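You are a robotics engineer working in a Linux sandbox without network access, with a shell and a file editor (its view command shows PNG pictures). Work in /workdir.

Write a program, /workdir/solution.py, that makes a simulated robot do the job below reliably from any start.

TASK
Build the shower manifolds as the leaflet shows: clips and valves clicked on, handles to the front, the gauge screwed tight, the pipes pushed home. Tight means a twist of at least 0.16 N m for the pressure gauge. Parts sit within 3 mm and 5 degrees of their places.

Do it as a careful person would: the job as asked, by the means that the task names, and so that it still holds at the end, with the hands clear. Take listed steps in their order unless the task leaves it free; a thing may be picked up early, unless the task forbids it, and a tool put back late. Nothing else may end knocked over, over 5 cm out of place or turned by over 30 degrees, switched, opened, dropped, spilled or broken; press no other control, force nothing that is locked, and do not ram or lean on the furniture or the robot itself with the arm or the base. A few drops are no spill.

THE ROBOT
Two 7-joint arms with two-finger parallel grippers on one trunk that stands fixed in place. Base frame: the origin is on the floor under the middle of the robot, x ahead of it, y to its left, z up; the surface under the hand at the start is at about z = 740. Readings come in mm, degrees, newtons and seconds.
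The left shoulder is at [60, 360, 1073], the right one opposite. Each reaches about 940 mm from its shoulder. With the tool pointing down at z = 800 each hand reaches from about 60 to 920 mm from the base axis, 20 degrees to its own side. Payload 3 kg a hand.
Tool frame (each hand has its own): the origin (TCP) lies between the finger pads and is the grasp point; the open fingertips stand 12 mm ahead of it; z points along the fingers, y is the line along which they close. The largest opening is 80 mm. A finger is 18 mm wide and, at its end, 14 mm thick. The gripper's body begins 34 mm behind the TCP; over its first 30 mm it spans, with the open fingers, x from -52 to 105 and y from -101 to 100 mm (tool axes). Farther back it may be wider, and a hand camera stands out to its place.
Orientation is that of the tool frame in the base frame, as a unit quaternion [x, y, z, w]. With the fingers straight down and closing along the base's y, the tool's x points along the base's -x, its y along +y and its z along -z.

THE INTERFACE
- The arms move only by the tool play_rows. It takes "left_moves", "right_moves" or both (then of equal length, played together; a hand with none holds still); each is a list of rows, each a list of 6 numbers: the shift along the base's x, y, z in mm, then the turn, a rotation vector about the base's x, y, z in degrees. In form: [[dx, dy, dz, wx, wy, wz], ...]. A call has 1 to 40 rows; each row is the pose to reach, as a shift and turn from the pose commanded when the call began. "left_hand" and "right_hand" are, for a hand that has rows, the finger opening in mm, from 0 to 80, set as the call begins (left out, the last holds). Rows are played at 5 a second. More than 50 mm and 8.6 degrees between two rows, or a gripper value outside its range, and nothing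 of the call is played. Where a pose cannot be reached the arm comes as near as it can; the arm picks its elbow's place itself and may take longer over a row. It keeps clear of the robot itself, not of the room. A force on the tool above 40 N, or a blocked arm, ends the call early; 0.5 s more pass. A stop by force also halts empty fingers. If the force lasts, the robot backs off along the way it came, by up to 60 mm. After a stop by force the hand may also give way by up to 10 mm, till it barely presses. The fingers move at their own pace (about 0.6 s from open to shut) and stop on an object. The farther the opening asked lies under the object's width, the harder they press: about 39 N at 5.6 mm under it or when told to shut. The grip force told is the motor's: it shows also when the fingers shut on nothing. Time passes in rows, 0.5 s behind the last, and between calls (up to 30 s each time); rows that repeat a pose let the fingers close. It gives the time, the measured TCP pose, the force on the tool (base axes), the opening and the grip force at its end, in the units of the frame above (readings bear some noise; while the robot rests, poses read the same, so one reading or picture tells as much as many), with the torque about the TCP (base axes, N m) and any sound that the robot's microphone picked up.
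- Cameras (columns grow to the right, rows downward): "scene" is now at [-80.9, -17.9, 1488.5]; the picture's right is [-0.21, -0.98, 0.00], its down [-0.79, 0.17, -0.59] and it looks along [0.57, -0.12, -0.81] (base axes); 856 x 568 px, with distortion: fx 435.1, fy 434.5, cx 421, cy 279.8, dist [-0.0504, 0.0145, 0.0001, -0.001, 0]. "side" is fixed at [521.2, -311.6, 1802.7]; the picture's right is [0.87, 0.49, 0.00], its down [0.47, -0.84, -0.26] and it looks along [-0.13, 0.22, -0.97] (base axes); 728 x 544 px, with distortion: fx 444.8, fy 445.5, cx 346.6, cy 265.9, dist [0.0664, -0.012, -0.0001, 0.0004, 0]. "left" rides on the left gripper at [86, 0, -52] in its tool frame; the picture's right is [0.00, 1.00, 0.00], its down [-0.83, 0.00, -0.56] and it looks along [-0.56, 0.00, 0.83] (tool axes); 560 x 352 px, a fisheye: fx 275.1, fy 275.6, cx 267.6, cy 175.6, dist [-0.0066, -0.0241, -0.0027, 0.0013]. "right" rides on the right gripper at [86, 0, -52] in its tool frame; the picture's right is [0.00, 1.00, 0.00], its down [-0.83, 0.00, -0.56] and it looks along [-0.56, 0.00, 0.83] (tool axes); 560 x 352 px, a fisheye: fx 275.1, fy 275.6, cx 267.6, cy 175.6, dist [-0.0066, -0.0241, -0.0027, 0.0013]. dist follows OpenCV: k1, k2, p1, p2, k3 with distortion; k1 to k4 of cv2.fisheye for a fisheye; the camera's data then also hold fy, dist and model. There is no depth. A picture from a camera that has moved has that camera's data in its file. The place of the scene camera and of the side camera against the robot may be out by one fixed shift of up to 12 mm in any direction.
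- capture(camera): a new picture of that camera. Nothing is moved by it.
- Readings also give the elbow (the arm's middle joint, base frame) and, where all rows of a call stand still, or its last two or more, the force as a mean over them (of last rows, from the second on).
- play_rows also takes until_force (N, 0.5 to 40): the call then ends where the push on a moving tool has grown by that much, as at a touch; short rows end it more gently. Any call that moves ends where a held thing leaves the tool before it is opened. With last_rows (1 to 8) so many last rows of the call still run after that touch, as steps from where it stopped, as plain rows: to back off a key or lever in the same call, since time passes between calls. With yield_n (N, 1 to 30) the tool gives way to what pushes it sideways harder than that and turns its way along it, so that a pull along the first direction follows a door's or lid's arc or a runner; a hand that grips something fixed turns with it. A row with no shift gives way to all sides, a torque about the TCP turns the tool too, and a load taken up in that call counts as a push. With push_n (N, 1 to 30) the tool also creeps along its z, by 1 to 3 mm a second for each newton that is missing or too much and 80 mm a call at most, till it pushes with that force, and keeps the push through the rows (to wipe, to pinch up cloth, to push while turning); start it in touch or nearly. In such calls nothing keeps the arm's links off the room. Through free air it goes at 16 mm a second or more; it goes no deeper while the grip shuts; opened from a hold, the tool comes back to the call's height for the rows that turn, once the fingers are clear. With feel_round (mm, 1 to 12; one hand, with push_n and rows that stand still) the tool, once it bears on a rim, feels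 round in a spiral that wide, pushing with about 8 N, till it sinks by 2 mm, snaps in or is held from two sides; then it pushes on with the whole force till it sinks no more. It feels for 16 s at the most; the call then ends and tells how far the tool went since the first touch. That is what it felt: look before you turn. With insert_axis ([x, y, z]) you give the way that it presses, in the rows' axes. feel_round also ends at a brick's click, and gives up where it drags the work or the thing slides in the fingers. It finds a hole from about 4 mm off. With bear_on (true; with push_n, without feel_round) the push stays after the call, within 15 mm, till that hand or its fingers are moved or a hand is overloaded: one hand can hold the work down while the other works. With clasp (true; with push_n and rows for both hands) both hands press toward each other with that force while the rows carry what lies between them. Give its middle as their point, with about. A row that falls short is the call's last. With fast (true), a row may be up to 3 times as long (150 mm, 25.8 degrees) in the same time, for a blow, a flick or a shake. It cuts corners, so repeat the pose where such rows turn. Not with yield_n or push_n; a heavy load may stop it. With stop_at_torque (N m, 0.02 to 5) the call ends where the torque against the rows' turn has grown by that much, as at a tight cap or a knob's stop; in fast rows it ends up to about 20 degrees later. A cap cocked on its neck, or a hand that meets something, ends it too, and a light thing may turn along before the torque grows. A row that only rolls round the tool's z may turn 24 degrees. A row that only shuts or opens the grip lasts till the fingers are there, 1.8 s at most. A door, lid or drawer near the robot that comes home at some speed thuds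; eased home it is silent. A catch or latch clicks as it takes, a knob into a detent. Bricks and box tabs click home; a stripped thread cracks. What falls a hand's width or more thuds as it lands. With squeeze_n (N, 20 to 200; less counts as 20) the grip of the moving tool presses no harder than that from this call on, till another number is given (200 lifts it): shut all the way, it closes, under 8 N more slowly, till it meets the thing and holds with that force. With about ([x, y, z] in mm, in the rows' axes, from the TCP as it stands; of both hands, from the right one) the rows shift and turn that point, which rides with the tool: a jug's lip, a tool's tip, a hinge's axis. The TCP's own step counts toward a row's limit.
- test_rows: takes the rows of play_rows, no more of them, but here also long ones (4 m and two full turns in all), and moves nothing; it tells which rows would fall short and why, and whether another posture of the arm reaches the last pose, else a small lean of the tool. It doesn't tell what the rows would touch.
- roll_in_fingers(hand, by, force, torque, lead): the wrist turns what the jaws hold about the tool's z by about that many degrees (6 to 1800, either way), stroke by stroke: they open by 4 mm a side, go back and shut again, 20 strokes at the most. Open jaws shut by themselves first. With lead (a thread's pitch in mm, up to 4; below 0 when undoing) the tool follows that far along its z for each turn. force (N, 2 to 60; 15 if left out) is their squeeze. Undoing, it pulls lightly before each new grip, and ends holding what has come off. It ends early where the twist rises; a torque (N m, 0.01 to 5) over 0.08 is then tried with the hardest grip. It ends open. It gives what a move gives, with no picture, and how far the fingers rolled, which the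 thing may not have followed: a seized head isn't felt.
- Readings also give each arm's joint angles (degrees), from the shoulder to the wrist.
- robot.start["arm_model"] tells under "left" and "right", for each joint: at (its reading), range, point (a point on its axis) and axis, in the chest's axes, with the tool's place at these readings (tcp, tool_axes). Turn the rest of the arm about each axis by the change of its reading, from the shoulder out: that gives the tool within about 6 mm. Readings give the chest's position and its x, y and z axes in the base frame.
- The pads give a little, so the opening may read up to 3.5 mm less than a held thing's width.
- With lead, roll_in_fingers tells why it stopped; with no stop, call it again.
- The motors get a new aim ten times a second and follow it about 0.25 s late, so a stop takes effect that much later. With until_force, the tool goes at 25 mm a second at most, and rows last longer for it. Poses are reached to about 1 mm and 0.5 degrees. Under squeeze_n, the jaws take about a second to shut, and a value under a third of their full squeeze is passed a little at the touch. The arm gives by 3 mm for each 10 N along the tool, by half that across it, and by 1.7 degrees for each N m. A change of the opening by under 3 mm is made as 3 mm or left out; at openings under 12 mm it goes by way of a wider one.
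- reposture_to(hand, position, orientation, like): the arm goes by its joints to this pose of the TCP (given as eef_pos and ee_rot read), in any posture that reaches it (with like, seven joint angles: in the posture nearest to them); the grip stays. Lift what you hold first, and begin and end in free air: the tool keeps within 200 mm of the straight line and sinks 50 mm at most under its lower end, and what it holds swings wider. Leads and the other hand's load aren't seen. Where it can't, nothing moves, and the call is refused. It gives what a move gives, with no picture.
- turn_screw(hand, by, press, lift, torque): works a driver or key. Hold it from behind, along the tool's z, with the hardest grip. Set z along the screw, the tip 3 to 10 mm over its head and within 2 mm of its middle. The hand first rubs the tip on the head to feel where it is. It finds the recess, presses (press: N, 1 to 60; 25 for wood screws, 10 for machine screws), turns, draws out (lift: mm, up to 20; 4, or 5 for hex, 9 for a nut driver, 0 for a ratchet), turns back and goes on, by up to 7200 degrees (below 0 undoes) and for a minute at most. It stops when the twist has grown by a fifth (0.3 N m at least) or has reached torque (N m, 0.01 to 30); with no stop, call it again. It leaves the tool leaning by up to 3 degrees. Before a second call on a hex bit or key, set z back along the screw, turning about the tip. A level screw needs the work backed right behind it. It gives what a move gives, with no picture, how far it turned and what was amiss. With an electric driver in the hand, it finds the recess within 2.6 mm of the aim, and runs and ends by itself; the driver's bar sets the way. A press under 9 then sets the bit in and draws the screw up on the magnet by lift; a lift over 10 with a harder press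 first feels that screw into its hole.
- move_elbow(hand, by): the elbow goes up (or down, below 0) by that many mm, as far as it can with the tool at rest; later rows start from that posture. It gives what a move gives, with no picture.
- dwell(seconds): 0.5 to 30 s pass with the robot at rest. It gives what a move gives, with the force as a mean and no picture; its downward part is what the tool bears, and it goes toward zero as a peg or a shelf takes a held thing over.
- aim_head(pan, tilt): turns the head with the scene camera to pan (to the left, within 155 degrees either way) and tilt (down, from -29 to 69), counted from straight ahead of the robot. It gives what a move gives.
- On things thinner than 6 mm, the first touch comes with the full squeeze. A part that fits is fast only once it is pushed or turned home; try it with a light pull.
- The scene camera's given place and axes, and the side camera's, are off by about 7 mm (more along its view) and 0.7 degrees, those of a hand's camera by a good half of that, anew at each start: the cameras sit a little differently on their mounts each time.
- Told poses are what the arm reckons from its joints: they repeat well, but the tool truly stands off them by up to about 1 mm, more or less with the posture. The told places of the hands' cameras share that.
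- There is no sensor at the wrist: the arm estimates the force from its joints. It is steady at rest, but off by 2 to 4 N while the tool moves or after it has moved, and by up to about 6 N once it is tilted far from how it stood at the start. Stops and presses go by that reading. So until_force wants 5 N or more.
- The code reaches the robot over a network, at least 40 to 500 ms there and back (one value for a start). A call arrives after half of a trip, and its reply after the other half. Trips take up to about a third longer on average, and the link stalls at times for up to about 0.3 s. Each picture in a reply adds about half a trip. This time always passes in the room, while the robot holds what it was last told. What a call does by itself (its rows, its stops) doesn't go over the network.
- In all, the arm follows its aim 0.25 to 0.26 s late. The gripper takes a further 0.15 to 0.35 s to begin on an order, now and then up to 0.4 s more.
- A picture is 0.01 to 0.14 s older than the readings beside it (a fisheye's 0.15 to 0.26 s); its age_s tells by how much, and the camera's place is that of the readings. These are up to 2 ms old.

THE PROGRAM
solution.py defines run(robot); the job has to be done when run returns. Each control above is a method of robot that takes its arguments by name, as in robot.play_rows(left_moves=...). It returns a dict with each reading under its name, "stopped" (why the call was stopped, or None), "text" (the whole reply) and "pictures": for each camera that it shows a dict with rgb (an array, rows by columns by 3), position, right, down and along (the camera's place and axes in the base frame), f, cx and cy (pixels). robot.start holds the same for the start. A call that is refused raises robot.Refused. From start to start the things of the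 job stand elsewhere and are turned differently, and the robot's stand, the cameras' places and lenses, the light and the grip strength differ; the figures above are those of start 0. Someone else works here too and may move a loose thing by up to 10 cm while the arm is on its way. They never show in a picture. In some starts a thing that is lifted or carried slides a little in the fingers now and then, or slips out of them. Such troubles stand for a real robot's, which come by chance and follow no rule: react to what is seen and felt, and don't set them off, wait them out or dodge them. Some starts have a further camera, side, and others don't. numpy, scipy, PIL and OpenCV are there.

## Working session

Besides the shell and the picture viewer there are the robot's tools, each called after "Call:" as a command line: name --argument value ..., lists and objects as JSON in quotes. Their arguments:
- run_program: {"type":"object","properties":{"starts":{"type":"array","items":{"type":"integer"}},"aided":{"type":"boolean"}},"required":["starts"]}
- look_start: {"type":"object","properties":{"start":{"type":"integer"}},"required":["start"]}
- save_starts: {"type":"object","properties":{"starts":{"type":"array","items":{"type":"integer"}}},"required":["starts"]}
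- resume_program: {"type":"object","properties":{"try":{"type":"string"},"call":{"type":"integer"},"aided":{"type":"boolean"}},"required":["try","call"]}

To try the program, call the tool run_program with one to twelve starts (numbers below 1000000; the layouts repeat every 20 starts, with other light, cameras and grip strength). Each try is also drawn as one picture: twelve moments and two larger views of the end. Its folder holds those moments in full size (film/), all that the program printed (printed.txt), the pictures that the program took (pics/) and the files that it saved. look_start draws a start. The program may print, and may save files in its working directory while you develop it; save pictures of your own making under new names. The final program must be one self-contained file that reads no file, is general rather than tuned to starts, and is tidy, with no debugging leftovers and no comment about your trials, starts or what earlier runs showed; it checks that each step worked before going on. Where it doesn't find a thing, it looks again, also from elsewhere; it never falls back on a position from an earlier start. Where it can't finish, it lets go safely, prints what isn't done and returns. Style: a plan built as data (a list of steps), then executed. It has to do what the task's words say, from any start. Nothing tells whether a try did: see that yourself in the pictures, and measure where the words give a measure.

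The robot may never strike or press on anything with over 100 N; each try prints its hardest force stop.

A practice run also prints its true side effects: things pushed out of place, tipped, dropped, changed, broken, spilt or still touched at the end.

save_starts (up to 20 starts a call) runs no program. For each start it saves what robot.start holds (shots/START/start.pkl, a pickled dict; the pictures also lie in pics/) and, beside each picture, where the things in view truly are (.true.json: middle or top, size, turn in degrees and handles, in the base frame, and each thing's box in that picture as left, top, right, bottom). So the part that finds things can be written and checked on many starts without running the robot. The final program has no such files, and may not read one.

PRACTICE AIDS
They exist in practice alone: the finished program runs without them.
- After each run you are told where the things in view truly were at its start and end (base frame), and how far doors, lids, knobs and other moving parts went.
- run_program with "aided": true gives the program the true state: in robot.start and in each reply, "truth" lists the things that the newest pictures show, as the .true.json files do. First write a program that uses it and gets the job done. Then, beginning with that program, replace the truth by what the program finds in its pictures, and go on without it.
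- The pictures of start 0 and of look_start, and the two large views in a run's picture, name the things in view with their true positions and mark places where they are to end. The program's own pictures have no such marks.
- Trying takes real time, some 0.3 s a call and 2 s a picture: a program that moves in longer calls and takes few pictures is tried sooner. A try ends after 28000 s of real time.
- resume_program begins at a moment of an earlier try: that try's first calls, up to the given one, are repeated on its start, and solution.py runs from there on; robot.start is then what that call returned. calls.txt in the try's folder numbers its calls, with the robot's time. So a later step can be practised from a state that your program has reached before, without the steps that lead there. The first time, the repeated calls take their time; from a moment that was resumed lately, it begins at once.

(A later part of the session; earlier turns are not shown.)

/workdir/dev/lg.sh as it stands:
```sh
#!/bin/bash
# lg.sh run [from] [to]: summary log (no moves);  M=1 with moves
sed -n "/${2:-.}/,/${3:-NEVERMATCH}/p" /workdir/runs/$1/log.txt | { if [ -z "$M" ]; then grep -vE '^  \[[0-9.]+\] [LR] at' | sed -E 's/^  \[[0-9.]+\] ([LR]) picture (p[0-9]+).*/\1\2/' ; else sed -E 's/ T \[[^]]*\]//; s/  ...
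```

```bash
cd /workdir && M=1 W=260 dev/lg.sh 017_start25 '## red valve 1' '## red valve 2' | cut -c1-250; M=1 W=260 dev/lg.sh 017_start25 '## red pipe 1' 'TROUBLE' | cut -c1-250
```

```text
## red valve 1
 way mount red valve 1 right right [482.4 -236.1 783.5] [603.3 45.7 787.9] None
 [433.3] R at [482.7 -235.9 842.4] ypr [-0.1 0 16] err [0.3 0.2 1] F [-0.8 -0.7 -0.7] op 38.7 g 0.0 q [16 9 1 149 0 23 1] {'right_hand': 38.4} 
 [433.3] R picture p047
 pick red valve 0.96 [0.3 0.1 0] [-0.1 -0.1 -0.4] hold [0 0 58] [23.5 -178.5 0] 0
 [436.3] R at [483.4 -236.1 809] ypr [-0.1 0 16.1] err [0.7 -0.2 -0.6] F [-0.1 1.1 -0.4] op 38.7 g 0.1 q [16 14 0 148 -1 18 1] {'until_force': 9} 
 [437.6] R at [483.3 -236.2 808.9] ypr [-0.1 0 16.1] err [0.6 -0.3 -0.7] F [-0.1 0.9 -0.3] op 25.7 g 29.7 q [16 14 0 148 -1 18 1] {'right_hand': 0.0} 
 [439.1] R at [482.6 -236.4 840.8] ypr [-0.1 0 16.1] err [-0.1 -0.5 -0.8] F [1.2 1.6 -3] op 25.7 g 29.8 q [15 9 1 149 -1 22 1] 
 [442.6] R at [603.3 45.8 878.3] ypr [0.2 0.1 15.5] err [-0.1 0.1 -0.7] F [2.2 2.8 -0.7] op 25.7 g 30.1 q [30 36 8 97 -6 48 24] 
 [442.6] R picture p048
 grip 0.88 [0.4 -0.2 -0.4] [0.1 0.1 1]
 loose 0.9 [0.6 -0.2 -0.7] [0.1 -0.2 1.1]
 base 0.7 225 [-0.2 -0.1 0 0.1]
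 [445.7] R at [604.1 45.4 857] ypr [0.1 0.2 16] err [0.6 -0.4 20.4] F [1.1 1.6 -5.3] op 25.7 g 29.9 q [30 38 7 96 -6 46 24] {'until_force': 7} stopped in row 10 (right hand): FORCE 
 touch 11.4
 [449.4] R at [606.8 47.2 850.6] ypr [-0.1 -0.7 16.1] err [2.7 1.8 26.3] F [-1.6 -2.5 2.4] op 25.7 g 30.0 q [30 39 7 96 -7 45 25] {'until_force': 26} stopped in row 15 (right hand): FORCE 
 pushed 5.0 0
 [450.7] R at [607.1 47.4 849.6] ypr [-0.1 -0.7 16.1] err [0.3 0.2 -1] F [0.1 -1 1] op 38.7 g 0.1 q [30 39 7 96 -7 45 25] {'right_hand': 38.4} 
 [452.4] R at [607.7 46.6 893.6] ypr [-0.1 -0.7 16.1] err [0.6 -0.8 -1] F [-0.9 2.2 -1.9] op 38.7 g 0.0 q [30 35 7 96 -6 49 24] 
 [452.4] R picture p049
 base 0.76 185 [0.1 0.3 0 0]
 sits red valve 1 0.93 [-0.8 -0.3 6.7] [-0.2 -0.4 1.2]
 [457.6] R at [518 -477.9 990.2] ypr [0.2 -0.2 0.2] err [-0.3 0.5 0.2] F [1.1 1.9 -1.2] op 38.7 g 0.1 q [0 -7 -14 139 -2 48 -13] 
 [461.4] L at [597.2 45.6 936] ypr [0.5 10.2 0] err [0.3 -0.1 -0.2] F [-0.2 0.2 1.2] op 80.1 g 0.0 q [-116 -33 139 99 28 67 12] {'left_hand': 80.0} 
 [461.4] L picture p050
 [464.7] L at [601.9 51.2 937.2] ypr [6.2 8.7 -70] err [0.7 -0.6 0.8] F [-0.4 -0.9 1.7] op 80.1 g 0.1 q [-114 -32 140 101 15 62 -49] {'left_hand': 80.0} 
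 [464.7] L picture p051
 base 0.82 194 [-0.2 0.8 -0.1 0]
 sits red valve 1 0.85 [-0.3 0.1 5.6] [0 0.3 0.9]
 [468.0] L at [603.4 45.9 888.8] ypr [-0.1 -0.2 -29.9] err [-0.1 0.2 0] F [0.4 1 1] op 0.0 g 20.8 q [-110 -36 137 108 32 49 -20] {'left_hand': 0.0} 
 [470.5] L at [603.8 45.3 869.3] ypr [0 -0.1 -29.9] err [0.3 -0.4 14.5] F [0.5 0.2 1.8] op 0.0 g 21.3 q [-112 -37 139 108 33 47 -20] {'until_force': 7} stopped in row 9 (left hand): FORCE 
 [473.5] L at [604.3 44.6 863.8] ypr [0 -0.1 -29.9] err [0.5 -0.7 24.2] F [0 0.6 1.4] op 0.0 g 21.0 q [-112 -38 139 108 34 47 -21] {'until_force': 30} stopped in row 12 (left hand): FORCE ['heard: snap']
 [475.1] L at [603.2 45.6 908.6] ypr [-0.1 -0.2 -29.9] err [-1.1 1 -0.2] F [0 0.8 0.4] op 0.0 g 21.1 q [-109 -34 135 108 30 51 -19] 
 [475.1] L picture p052
 base 0.83 136 [-0.3 0.9 0 0]
 sits red valve 1 0.98 [-0.1 -0.2 0] [0.1 0.4 -0.3]
== checkpoint 10 call 226 picture 52 real 593 cpu 19
## red valve 2
## red pipe 1
 way mount red pipe 1 right right [633.2 -309.8 796.6] [603.4 45.7 830.4] None
 [653.2] L at [518.5 461.8 989.9] ypr [-0.1 0.2 -0.1] err [0.2 0.1 -0.1] F [0.8 0.4 1.2] op 39.0 g 0.0 q [-13 -7 1 139 0 48 -12] ['stops so far: 1, the hardest at 40 N']
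 [656.4] R at [632.6 -310 868.5] ypr [0 -0.2 30] err [-0.5 -0.2 0.8] F [0.5 1.7 0.3] op 28.9 g 0.0 q [-133 -29 138 121 30 41 -45] {'right_hand': 28.5} ['stops so far: 1, the hardest at 40 N']
 [656.4] R picture p074
 pick red pipe 1.0 [-0.4 2.4 0.3] [-0.1 0.1 0] hold [0 0 78] [46.6 -173.9 0] 0
 [659.5] R at [633.4 -307 830.3] ypr [0 -0.2 30] err [0.6 0.4 0.3] F [0.2 1.4 0.3] op 28.9 g 0.0 q [-133 -35 139 119 37 39 -50] {'until_force': 9} ['stops so far: 1, the hardest at 40 N']
 [660.8] R at [633.3 -307 830.4] ypr [0 -0.2 30] err [0.5 0.4 0.4] F [0.2 1.5 0.2] op 15.1 g 30.1 q [-133 -35 139 119 37 39 -50] {'right_hand': 0.0} ['stops so far: 1, the hardest at 40 N']
 [662.4] R at [633.2 -306.8 862] ypr [-0.1 -0.1 30] err [0.4 0.6 0] F [-0.7 2.3 -1.2] op 15.1 g 29.6 q [-130 -32 135 120 34 42 -48] ['stops so far: 1, the hardest at 40 N']
 [666.2] R at [604 46 941.6] ypr [0.2 -0.2 30] err [0.5 0.3 0.2] F [0.3 -0.4 -0.5] op 15.1 g 30.0 q [-108 -38 137 94 30 59 -10] ['stops so far: 1, the hardest at 40 N']
 [666.2] R picture p075
 grip 0.43 [0.8 -0.1 0] [0 0.3 0]
 loose 0.96 [4.2 0.1 8] [0 0.1 0]
 base 0.95 85 [0.8 -0.5 0 0]
 [668.6] R at [607.3 47.9 949.6] ypr [0 0.2 30.1] err [0.1 0.2 0.2] F [1.2 2.3 -1.6] op 15.1 g 29.9 q [-109 -38 138 92 28 61 -10] ['stops so far: 1, the hardest at 40 N']
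 [668.6] R picture p076
 grip 0.97 [0.2 0 0] [0 0.1 0]
 loose 0.95 [0.8 0 0.1] [0 0.6 0]
 base 0.93 70 [0.9 -0.5 0 0]
 [671.0] R at [608.3 47.1 940.6] ypr [0.2 -0.3 30.1] err [0.1 0 33.2] F [1.4 1.8 -0.3] op 15.1 g 30.3 q [-109 -39 138 93 29 59 -10] {'until_force': 7} stopped in row 6 (right hand): FORCE ['stops so far: 1, the hardest at 40 N']
 touch 24.2
 [688.4] R at [608.8 44.6 939.1] ypr [0.2 -0.9 29.1] err [0.5 -2.5 -1.5] F [0.5 0.8 6.9] op 15.1 g 29.9 q [-107 -40 134 94 32 59 -11] {'push_n': 11, 'feel_round': 3, 'insert_axis': [0, 0, -1]} ['the right tool went since the first touch: [0.2, -2.7, 
 felt [0.6 -2.5 22.7]
 [689.9] R at [608.1 43.2 941.3] ypr [0.3 -0.3 30.1] err [-0.7 -1.4 -4.1] F [0.2 1.3 -0.9] op 15.1 g 30.1 q [-107 -40 134 94 32 60 -12] ['stops so far: 1, the hardest at 40 N']
 [691.0] R at [607.9 43.2 948.6] ypr [0.3 -0.3 30.1] err [-0.2 0 -0.8] F [1.3 2.5 -2.6] op 15.1 g 30.1 q [-106 -40 134 93 32 61 -12] ['stops so far: 1, the hardest at 40 N']
 [692.8] R at [607.5 48.3 949.2] ypr [-0.1 -0.2 30.1] err [0.3 0.6 -0.2] F [-0.7 4.4 -0.7] op 15.1 g 29.9 q [-106 -40 133 92 32 62 -12] ['stops so far: 1, the hardest at 40 N']
 [692.8] R picture p077
 grip 0.89 [-0.4 0.3 -1] [-0.2 0 0]
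 loose 0.9 [-0.1 0.4 -1.4] [-0.2 -0.2 0]
 base 0.93 69 [1 -0.3 0 0]
 [695.3] R at [607.7 47.6 939.3] ypr [0 -0.1 30.1] err [-0.2 0.6 32.9] F [0.8 2.7 -1] op 15.1 g 29.9 q [-106 -41 134 93 33 61 -12] {'until_force': 7} stopped in row 7 (right hand): FORCE ['stops so far: 1, the hardest at 40 N']
 touch 23.9
 [712.7] R at [607.7 44.1 937.8] ypr [0.3 0 29.1] err [0 -3.5 -1.5] F [0.4 1.4 6.5] op 15.1 g 30.0 q [-104 -42 131 93 36 62 -13] {'push_n': 11, 'feel_round': 3, 'insert_axis': [0, 0, -1]} ['the right tool went since the first touch: [-0.1, -2.9, -1.3
 felt [-0.2 -2.9 22.4]
 [714.2] R at [608 41.9 939.8] ypr [-0.1 0.1 30.1] err [0.3 -2.2 -4.2] F [0.4 -0.2 -0.8] op 15.1 g 30.0 q [-104 -42 130 93 36 62 -14] ['stops so far: 1, the hardest at 40 N']
 [715.3] R at [608.1 42.3 948.5] ypr [-0.1 0.1 30.1] err [0.1 0.4 0.1] F [1 0.6 -1.9] op 15.1 g 30.0 q [-104 -42 130 93 35 63 -14] ['stops so far: 1, the hardest at 40 N']
 [717.1] R at [606.5 47.9 948.4] ypr [0.1 -0.3 30.1] err [-0.4 0.5 0] F [0.8 2 -0.5] op 15.1 g 29.8 q [-103 -42 130 92 36 62 -14] ['stops so far: 1, the hardest at 40 N']
 [717.1] R picture p078
 grip 0.93 [-0.7 0.5 -1] [-0.2 -0.2 0.1]
 loose 0.92 [-1.7 0.7 -1.9] [-0.4 -1.9 0]
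 base 0.85 73 [0.8 -0.3 0 0]
 [719.7] R at [607.9 47.4 937.9] ypr [-0.3 -0.1 30.1] err [0.4 0.7 32.5] F [0.2 1.4 0.7] op 15.1 g 30.3 q [-104 -43 130 92 36 62 -14] {'until_force': 7} stopped in row 7 (right hand): FORCE ['stops so far: 1, the hardest at 40 N']
 touch 23.5
 [737.0] R at [608.3 44.5 936.8] ypr [0.1 -0.3 29.2] err [0.4 -2.9 -1.1] F [0.4 1.2 6.7] op 15.1 g 29.9 q [-102 -44 127 93 39 62 -15] {'push_n': 11, 'feel_round': 3, 'insert_axis': [0, 0, -1]} ['the right tool went since the first touch: [0.2, -2.7, 
 felt [0.8 -2.2 22.4]
 [738.5] R at [607.8 43.1 938.4] ypr [-0.3 0.2 30.1] err [-0.5 -1.4 -4.6] F [0.7 2.9 -0.8] op 15.1 g 29.8 q [-102 -44 127 92 38 63 -15] ['stops so far: 1, the hardest at 40 N']
 [739.7] R at [607.8 42.9 947.1] ypr [-0.3 0.2 30.1] err [0 -0.2 -0.3] F [1.6 1.3 -2.3] op 15.1 g 29.7 q [-102 -44 127 92 38 64 -15] ['stops so far: 1, the hardest at 40 N']
!! TROUBLE red pipe 1 the red pipe does not go onto its seat
## red pipe 1
 way mount red pipe 0 left left [553.7 236.6 797.1] [603.4 45.7 830.4] None
 [754.7] R at [518.2 -478.7 989.2] ypr [0.3 0.2 -0.1] err [-0.1 -0.4 -0.8] F [1.9 2.2 -1.4] op 28.1 g 0.0 q [-80 -14 65 138 17 50 -27] ['stops so far: 1, the hardest at 40 N']
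 [757.9] L at [554.3 236 867.5] ypr [0.1 0.3 -30.3] err [0.6 -0.6 -0.6] F [0.2 0.8 1] op 28.9 g 0.1 q [2 14 12 135 -6 32 -12] {'left_hand': 28.5} ['stops so far: 1, the hardest at 40 N']
 [757.9] L picture p080
 pick red pipe 1.0 [1.5 1.6 0.2] [-0.1 0 0] hold [0 0 78] [46.6 173.9 0] 0
 [760.9] L at [554.9 238.1 830.9] ypr [-0.2 -0.2 -29.7] err [-0.2 -0.2 0.6] F [-0.3 1.3 1.2] op 28.9 g 0.0 q [2 19 11 135 -7 26 -11] {'until_force': 9} ['stops so far: 1, the hardest at 40 N']
 [762.2] L at [554.9 238.2 831] ypr [-0.2 -0.2 -29.7] err [-0.2 -0.1 0.7] F [-0.3 1.2 1.2] op 15.1 g 30.5 q [2 19 11 135 -7 26 -11] {'left_hand': 0.0} ['stops so far: 1, the hardest at 40 N']
 [763.8] L at [555 238.4 862.8] ypr [-0.2 -0.2 -29.7] err [-0.1 0.1 0.5] F [0.8 -0.3 0.2] op 15.1 g 29.6 q [1 14 12 135 -5 30 -12] ['stops so far: 1, the hardest at 40 N']
 [766.8] L at [603.6 46 941.8] ypr [-0.3 -0.3 -29.8] err [0.1 0.3 0.4] F [-1.2 1.4 0.9] op 15.1 g 30.4 q [14 23 18 108 -9 50 6] ['stops so far: 1, the hardest at 40 N']
 [766.8] L picture p081
 grip 0.95 [0.6 -0.2 0.5] [0 -0.1 0]
 loose 0.94 [1.3 -0.2 -0.1] [0.1 -0.3 0]
 base 0.81 62 [0.4 0 0 0]
 [770.8] L at [604.6 45.5 910.2] ypr [0.1 0.3 -29.7] err [0 0.1 10.2] F [-1 0.5 1.3] op 15.1 g 30.0 q [14 26 17 108 -10 47 7] {'until_force': 7} stopped in row 14 (left hand): FORCE ['stops so far: 1, the hardest at 40 N']
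 touch 1.2
 [772.9] L at [605.1 45 910] ypr [0.1 0.1 -29.7] err [0.5 -0.5 17.3] F [-1.2 0.1 2] op 15.1 g 30.6 q [14 26 17 108 -10 47 7] {'until_force': 18} stopped in row 7 (left hand): FORCE ['stops so far: 1, the hardest at 40 N']
 pushed 1.0 0
 [774.0] L at [604.1 45 910.1] ypr [0.1 0.1 -29.7] err [-1 0 0.1] F [-0.6 -0.3 1.1] op 28.1 g 0.0 q [14 26 17 108 -10 47 7] {'left_hand': 28.5} ['stops so far: 1, the hardest at 40 N']
 [775.5] L at [604 45.7 955.2] ypr [0.1 0.1 -29.7] err [-0.1 0.7 0.1] F [0 0 1.2] op 28.1 g 0.1 q [14 22 18 107 -8 52 6] ['stops so far: 1, the hardest at 40 N']
 [775.5] L picture p082
 base 0.74 58 [0.4 0 0 0]
 sits red pipe 1 0.96 [-1 0 2] [-0.2 0 0]
== checkpoint 16 call 384 picture 82 real 1183 cpu 26
## red pipe 2
 way mount red pipe 1 right right [632.5 -234.7 796.6] [603.5 -9.3 830.4] None
 [779.8] L at [518.1 461.7 990.3] ypr [-0.1 -0.1 -0.3] err [-0.2 0 0.2] F [0.8 -1 0.5] op 28.1 g 0.0 q [-10 -7 -2 139 0 48 -12] ['stops so far: 1, the hardest at 40 N']
 [783.2] R at [632.2 -234.7 866.7] ypr [0.3 0.3 30.1] err [-0.3 0.1 -0.9] F [0.9 1.9 0.4] op 28.1 g 0.2 q [-37 36 51 117 -39 46 8] {'right_hand': 28.5} ['stops so far: 1, the hardest at 40 N']
 [783.2] R picture p083
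 pick red pipe 1.0 [0.1 2.4 0.2] [-0.1 0 0] hold [0 0 78] [46.6 -173.9 0] 0
 [786.2] R at [632.5 -232.9 830.2] ypr [0.2 0 30.1] err [-0.1 -0.6 0.3] F [1.5 -0.2 -0.1] op 28.1 g 0.2 q [-34 40 47 116 -44 43 11] {'until_force': 9} ['stops so far: 1, the hardest at 40 N']
 [787.6] R at [632.5 -232.9 830.3] ypr [0.2 0 30.1] err [-0.1 -0.6 0.4] F [1.5 0 -0.1] op 15.1 g 30.5 q [-34 40 47 116 -44 43 11] {'right_hand': 0.0} ['stops so far: 1, the hardest at 40 N']
 [789.1] R at [632.6 -232.8 862.5] ypr [0.2 0 30.1] err [0 -0.5 0.6] F [1.3 1.3 -4.1] op 15.1 g 29.8 q [-36 37 51 117 -40 45 8] ['stops so far: 1, the hardest at 40 N']
 [792.3] R at [603.5 -9.5 941.9] ypr [-0.1 -0.2 0.1] err [-0.2 -0.2 0.4] F [1.1 3.5 0.2] op 15.1 g 30.1 q [-10 36 50 102 -32 57 52] ['stops so far: 1, the hardest at 40 N']
 [792.3] R picture p084
 grip 0.91 [0.5 -0.1 0.4] [0.1 0 0]
 loose 0.91 [1.1 -0.1 0.2] [0.1 0.1 0]
 base 0.78 92 [0.6 0.2 0 0]
 [796.3] R at [604.8 -8.9 909.3] ypr [-0.1 0.5 0.1] err [0.1 0.3 9.4] F [1.2 0.3 -1.4] op 15.1 g 30.3 q [-9 39 48 102 -35 55 54] {'until_force': 7} stopped in row 14 (right hand): FORCE ['stops so far: 1, the hardest at 40 N']
 touch 0.4
 [798.4] R at [605.4 -8.8 909.3] ypr [-0.1 0.2 0.1] err [0.6 0.1 16.6] F [1.2 -0.3 0.9] op 15.1 g 29.7 q [-9 39 48 102 -35 55 54] {'until_force': 18} stopped in row 7 (right hand): FORCE ['stops so far: 1, the hardest at 40 N']
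 pushed 0.4 0
 [799.8] R at [605.7 -9.6 909.5] ypr [-0.1 0.2 0.1] err [0.3 -0.8 0.2] F [2.3 0.5 -0.6] op 28.1 g 0.1 q [-9 39 48 102 -35 55 53] {'right_hand': 28.5} ['stops so far: 1, the hardest at 40 N']
 [801.3] R at [605.3 -9.8 954.1] ypr [-0.1 0.2 0.1] err [-0.4 -0.2 -0.4] F [1.8 0.9 -1.2] op 28.1 g 0.0 q [-10 35 50 101 -31 59 51] ['stops so far: 1, the hardest at 40 N']
 [801.3] R picture p085
 base 0.78 76 [0.5 0.2 0 0]
 sits red pipe 2 0.98 [-0.6 -1 1.5] [-0.5 0.2 0]
== checkpoint 17 call 400 picture 85 real 1234 cpu 27
## blue pipe 1
 way mount blue pipe 1 right right [557.6 -235.3 796.4] [493.4 45.6 830.7] None
 [804.7] R at [557.8 -236.1 867.8] ypr [0.2 0.2 29.9] err [0.2 -0.9 0.3] F [-1 0.9 -0.9] op 28.1 g 0.1 q [-44 25 56 133 -35 38 8] {'right_hand': 28.5} ['stops so far: 1, the hardest at 40 N']
 [804.7] R picture p086
 pick blue pipe 1.0 [0.1 3.2 0.3] [-0.1 0 0] hold [0 0 78] [46.6 -173.9 0] 0
 [807.7] R at [557.2 -231.6 829.8] ypr [0.1 -0.3 29.9] err [-0.5 0.4 0] F [2.2 0.2 -0.3] op 28.1 g 0.0 q [-37 30 48 132 -41 34 13] {'until_force': 9} ['stops so far: 1, the hardest at 40 N']
 [809.1] R at [557.2 -231.7 829.8] ypr [0.1 -0.3 29.9] err [-0.5 0.3 0] F [2.1 0.1 -0.4] op 15.1 g 30.5 q [-37 30 48 132 -41 34 13] {'right_hand': 0.0} ['stops so far: 1, the hardest at 40 N']
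 [810.6] R at [558 -232 861] ypr [0.1 -0.3 29.9] err [0.3 0 -0.8] F [0 0.1 -0.7] op 15.1 g 29.7 q [-42 26 54 133 -37 37 10] ['stops so far: 1, the hardest at 40 N']
 [814.2] R at [494 45.8 941.2] ypr [0.1 -0.3 29.9] err [0.4 0.2 -0.5] F [2.2 2.7 0.5] op 15.1 g 29.8 q [-11 30 59 115 -33 52 35] ['stops so far: 1, the hardest at 40 N']
 [814.2] R picture p087
 grip 0.87 [0.2 -0.1 -0.2] [0 0 0]
 loose 0.88 [0.9 -0.2 -0.5] [0.1 0 0]
 base 0.99 85 [-0.5 -0.6 0 0]
 [818.0] R at [493.4 45.4 908.6] ypr [0.2 0.1 30.4] err [0.2 0.2 9.1] F [1.3 0.6 0.9] op 15.1 g 29.9 q [-9 33 55 116 -35 50 36] {'until_force': 7} stopped in row 13 (right hand): FORCE ['stops so far: 1, the hardest at 40 N']
 touch 0.1
 [820.0] R at [493.8 45.8 908.6] ypr [0.2 0.1 30.3] err [0.4 0.4 16.3] F [1 2.2 0.8] op 15.1 g 30.1 q [-8 33 55 115 -35 50 36] {'until_force': 18} stopped in row 6 (right hand): FORCE ['stops so far: 1, the hardest at 40 N']
 pushed 0.1 0
 [821.3] R at [493.5 44.8 908.7] ypr [0.1 0.1 30.4] err [-0.3 -1 0.1] F [0.3 3.6 0.5] op 28.1 g 0.0 q [-9 33 55 116 -35 50 36] {'right_hand': 28.5} ['stops so far: 1, the hardest at 40 N']
 [822.8] R at [493 44.4 953.5] ypr [0.2 0.1 30.4] err [-0.5 -0.4 -0.2] F [2.3 1.4 -0.9] op 28.1 g 0.0 q [-12 28 59 115 -30 54 32] ['stops so far: 1, the hardest at 40 N']
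 [822.8] R picture p088
 base 1.0 68 [-0.7 -0.4 0 0]
 sits blue pipe 1 1.0 [-0.3 -0.8 1.6] [0.2 -0.8 0]
== checkpoint 18 call 414 picture 88 real 1281 cpu 27
## blue pipe 2
 way mount blue pipe 1 right right [558.4 -310.4 796.3] [493.5 -9.4 830.7] None
 [827.0] R at [558.5 -311 867.7] ypr [-0.1 0.1 30] err [0.1 -0.7 0.3] F [1.5 1.6 -0.4] op 28.1 g 0.0 q [-53 23 56 135 -33 36 -1] {'right_hand': 28.5} ['stops so far: 1, the hardest at 40 N']
 [827.0] R picture p089
 pick blue pipe 0.98 [-1 3.3 0.3] [-0.1 0 0] hold [0 0 78] [46.6 -173.9 0] 0
 [830.0] R at [557.2 -306.3 829.1] ypr [-0.1 0.1 30] err [-0.2 0.7 -0.6] F [1.2 -0.2 -1.1] op 28.1 g 0.1 q [-46 28 48 134 -40 33 4] {'until_force': 9} ['stops so far: 1, the hardest at 40 N']
 [831.4] R at [557.1 -306.3 829.1] ypr [-0.1 0.1 30] err [-0.3 0.7 -0.6] F [1.2 -0.3 -1.1] op 15.1 g 29.7 q [-46 28 48 134 -40 33 4] {'right_hand': 0.0} ['stops so far: 1, the hardest at 40 N']
 [832.9] R at [557.3 -306.8 861.5] ypr [-0.1 0.1 30] err [-0.1 0.2 -0.2] F [0.3 1.2 -1.8] op 15.1 g 30.2 q [-51 23 54 136 -34 35 0] ['stops so far: 1, the hardest at 40 N']
 [836.5] R at [493.6 -8.5 941.5] ypr [-0.1 0.1 30.1] err [0 0.9 -0.2] F [0.4 0.7 -0.9] op 15.1 g 29.8 q [-21 24 62 123 -28 49 28] ['stops so far: 1, the hardest at 40 N']
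 [836.5] R picture p090
 grip 0.48 [0.8 -0.2 0] [0.1 0.2 0]
 loose 0.88 [1.3 -0.2 6.1] [0.1 -1.2 0.1]
 base 0.99 71 [-0.6 -0.5 0 0]
 [839.0] R at [496.1 -8.1 947.9] ypr [0 1.2 30.1] err [-0.2 -0.3 0.1] F [0.5 1.4 -1.6] op 15.1 g 30.3 q [-21 24 62 122 -27 51 27] ['stops so far: 1, the hardest at 40 N']
 [839.0] R picture p091
 grip 0.91 [0.1 -0.1 0] [0.1 0.1 0]
 loose 0.91 [1.1 -0.1 0.6] [0.1 1.3 0]
 base 0.98 64 [-0.5 -0.5 0 0]
 [841.4] R at [496.1 -7.6 937.1] ypr [0 1.2 30.1] err [0.3 0.9 31.3] F [0 1.6 1.5] op 15.1 g 30.3 q [-20 25 60 122 -28 50 28] {'until_force': 7} stopped in row 6 (right hand): FORCE ['stops so far: 1, the hardest at 40 N']
 touch 22.3
 [860.2] R at [496.1 -10.4 915.4] ypr [0.5 0.7 30.4] err [0 -2.8 -21.7] F [0.2 0.7 6.2] op 15.1 g 30.0 q [-16 25 56 123 -28 46 27] {'push_n': 11, 'feel_round': 3, 'insert_axis': [0, 0, -1]} ['the right tool went since the first touch: [0.6, -2.1, -1.
 felt [0.3 -1.9 0.6]
 [861.7] R at [495.5 -12.1 917.6] ypr [0.3 0.8 30.3] err [-0.6 -1.7 -4] F [1 3.5 -1.9] op 15.1 g 30.0 q [-17 25 56 123 -28 46 27] ['stops so far: 1, the hardest at 40 N']
 [863.9] R at [496.3 -11.3 915.4] ypr [0.3 1 30.4] err [0.8 0.8 16.8] F [1.8 2.6 -0.1] op 15.1 g 29.4 q [-16 25 56 123 -28 47 27] {'until_force': 18} stopped in row 7 (right hand): FORCE ['stops so far: 1, the hardest at 40 N']
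 pushed 0.6 0
 [865.2] R at [496.4 -13.3 915.6] ypr [-0.1 1.3 30.4] err [0.1 -2 0.2] F [1.6 2.3 0] op 28.1 g 0.0 q [-16 25 56 123 -28 47 27] {'right_hand': 28.5} ['stops so far: 1, the hardest at 40 N']
 [866.7] R at [496.2 -15 960.3] ypr [-0.6 1.2 30.4] err [-0.2 -1.7 -0.3] F [1.9 -1 -1.2] op 28.1 g 0.0 q [-20 20 60 122 -22 52 23] ['stops so far: 1, the hardest at 40 N']
 [866.7] R picture p092
 base 0.87 60 [-0.6 -0.9 0 0]
 sits blue pipe 2 0.99 [-0.1 -1.4 2.1] [1 -0.6 0]
== checkpoint 19 call 433 picture 92 real 1417 cpu 28
## blue pipe 3
 way mount blue pipe 1 right right [559.2 -385.4 796.7] [493.6 -64.4 830.7] None
 [870.9] R at [559.1 -385.5 867.9] ypr [-0.2 0.3 29.8] err [-0.1 -0.2 0.1] F [1.5 0.6 -1] op 28.1 g 0.1 q [-50 18 46 136 -24 34 -16] {'right_hand': 28.5} ['stops so far: 1, the hardest at 40 N']
 [870.9] R picture p093
 pick blue pipe 1.0 [-2.1 3.2 0.1] [0 -0.2 0] hold [0 0 78] [46.6 -173.9 0] 0
 [873.9] R at [557.4 -382 829.9] ypr [0.2 -0.3 29.8] err [0.3 0.1 0.1] F [0.3 2.9 -0.3] op 28.1 g 0.0 q [-46 23 40 136 -31 29 -11] {'until_force': 9} ['stops so far: 1, the hardest at 40 N']
 [875.3] R at [557.3 -382.1 829.9] ypr [0.1 -0.3 29.8] err [0.2 0 0.1] F [0.1 2.9 -0.4] op 15.1 g 30.1 q [-46 23 40 136 -31 29 -11] {'right_hand': 0.0} ['stops so far: 1, the hardest at 40 N']
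 [876.8] R at [557.2 -381.5 861.6] ypr [0.2 -0.3 29.8] err [0.1 0.6 -0.2] F [1.2 -0.5 -1.5] op 15.1 g 29.7 q [-49 18 44 137 -24 32 -15] ['stops so far: 1, the hardest at 40 N']
 [880.6] R at [493.8 -64.2 942.1] ypr [0 0.1 30.1] err [0 0.2 0.4] F [2.3 0.7 0] op 15.1 g 30.0 q [-30 15 65 130 -20 45 18] ['stops so far: 1, the hardest at 40 N']
 [880.6] R picture p094
 grip 0.9 [0.8 -0.1 0.1] [0 0.1 0]
 loose 0.91 [2 -0.1 -0.5] [0.1 0 0]
 base 1.0 72 [-0.2 -1.1 0 0]
 [884.5] R at [494 -65.1 909.3] ypr [0.3 -0.5 30.1] err [-0.1 0 9.5] F [0.1 1.2 -1.3] op 15.1 g 30.4 q [-25 20 59 131 -26 41 22] {'until_force': 7} stopped in row 14 (right hand): FORCE ['stops so far: 1, the hardest at 40 N']
 touch 0.5
 [886.4] R at [494.5 -64.7 909.1] ypr [0.2 -0.2 30.1] err [0.5 0.4 16.5] F [0.8 0 3.2] op 15.1 g 29.6 q [-25 20 58 131 -26 41 22] {'until_force': 18} stopped in row 6 (right hand): FORCE ['stops so far: 1, the hardest at 40 N']
 pushed 0.3 0
 [887.5] R at [494.7 -65.9 909] ypr [0.2 -0.2 30.1] err [0.2 -1.2 -0.1] F [1 0.6 1.3] op 28.1 g 0.1 q [-25 20 59 131 -26 41 22] {'right_hand': 28.5} ['stops so far: 1, the hardest at 40 N']
 [889.0] R at [494.1 -66.3 953.4] ypr [0.2 -0.2 30.1] err [-0.6 -0.4 -0.6] F [0.9 2.6 -1.5] op 28.1 g 0.1 q [-32 12 66 131 -16 45 15] ['stops so far: 1, the hardest at 40 N']
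 [889.0] R picture p095
 base 0.97 58 [-0.3 -0.8 0 0]
 sits blue pipe 3 0.99 [-0.6 -1.1 1.9] [0.1 -0.2 0]
== checkpoint 20 call 447 picture 95 real 1467 cpu 28
## final check
 [891.6] R at [493.5 -8.9 990.8] ypr [0.1 5.3 -0.1] err [0.6 -0.5 -0.3] F [1.4 1.3 -2.1] op 80.1 g 0.1 q [-21 18 62 118 -14 58 49] {'right_hand': 80.0} ['stops so far: 1, the hardest at 40 N']
 [891.6] R picture p096
 [894.7] R at [520.6 -56.5 991.3] ypr [-2.5 4.3 59.9] err [0 0 0.2] F [1 2.6 -1.5] op 80.1 g 0.1 q [-32 22 70 119 -26 61 -8] {'right_hand': 80.0} ['stops so far: 1, the hardest at 40 N']
 [894.7] R picture p097
 [899.0] R at [508.4 30.7 991.2] ypr [1.8 4.7 -45.2] err [-0.8 -0.2 -0.3] F [-0.4 0.6 0.7] op 80.1 g 0.1 q [-7 20 50 113 -12 55 94] {'right_hand': 80.0} ['stops so far: 1, the hardest at 40 N']
 [899.0] R picture p098
 base 0.98 1152 [-0.4 0.1 -0.1 0.1]
 sits hot manifold 0.8 [0.7 1.5 -0.7] [1.3 0 0.1]
 base 0.98 1152 [-0.4 0 -0.1 0.1]
 sits cold manifold 0.91 [1 0.2 -1] [1.4 0.5 0.1]
 base 0.98 1152 [-0.5 0 -0.1 0.1]
 sits cold left clip 0.81 [-0.2 -0.4 -0.2] [0.3 -0.4 0.9]
 base 0.98 1152 [-0.5 0.1 -0.1 0.1]
 sits hot left clip 0.87 [0 -0.2 -0.4] [0.4 -0.7 1.6]
 base 0.98 1152 [-0.3 0 -0.1 0.1]
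 sits cold right clip 0.78 [0.2 -0.2 -1.5] [0 -0.3 -1.7]
 base 0.98 1152 [-0.3 0.1 -0.1 0.1]
 sits hot right clip 0.81 [1.1 -0.6 -1.2] [-0.3 -1.3 0.7]
 base 0.76 249 [0.8 0.5 -0.1 0.1]
 sits gauge 0.9 [0.4 0.5 -0.8] [1.2 -0.2 -0.1]
 base 0.76 249 [0.7 0.5 -0.1 0.1]
 sits red valve 1 0.94 [0 -0.1 -0.1] [0.4 0 -4.1]
 base 0.76 249 [0.7 0.5 -0.1 0.1]
 sits red valve 1 0.94 [0 -0.1 -0.1] [0.4 0 -4.1]
 [906.5] R at [518.5 -478.6 990.4] ypr [0.1 0 0] err [0.2 -0.3 0.3] F [0.7 1.7 -0.8] op 80.1 g 0.0 q [-39 -7 24 139 4 48 -18] ['stops so far: 1, the hardest at 40 N']
 [910.9] L at [571.8 45.4 990.4] ypr [-0.1 10 -0.3] err [-0.6 -0.3 -0.5] F [-0.6 -0.6 1.7] op 80.1 g 0.0 q [14 20 18 104 -1 66 31] {'left_hand': 80.0} ['stops so far: 1, the hardest at 40 N']
 [910.9] L picture p099
 [914.6] L at [601.7 51.7 936.9] ypr [6.2 8.4 -69.9] err [0.6 0 0.7] F [-0.9 -0.1 -0.1] op 80.1 g 0.1 q [11 28 23 102 -19 62 -28] {'left_hand': 80.0} ['stops so far: 1, the hardest at 40 N']
 [914.6] L picture p100
 base 0.79 112 [0.5 0.3 0 0.1]
 sits red valve 1 0.96 [-0.7 -0.1 0.3] [0.1 0.9 -3.9]
!! TROUBLE final check no hand can set the red valve right
```

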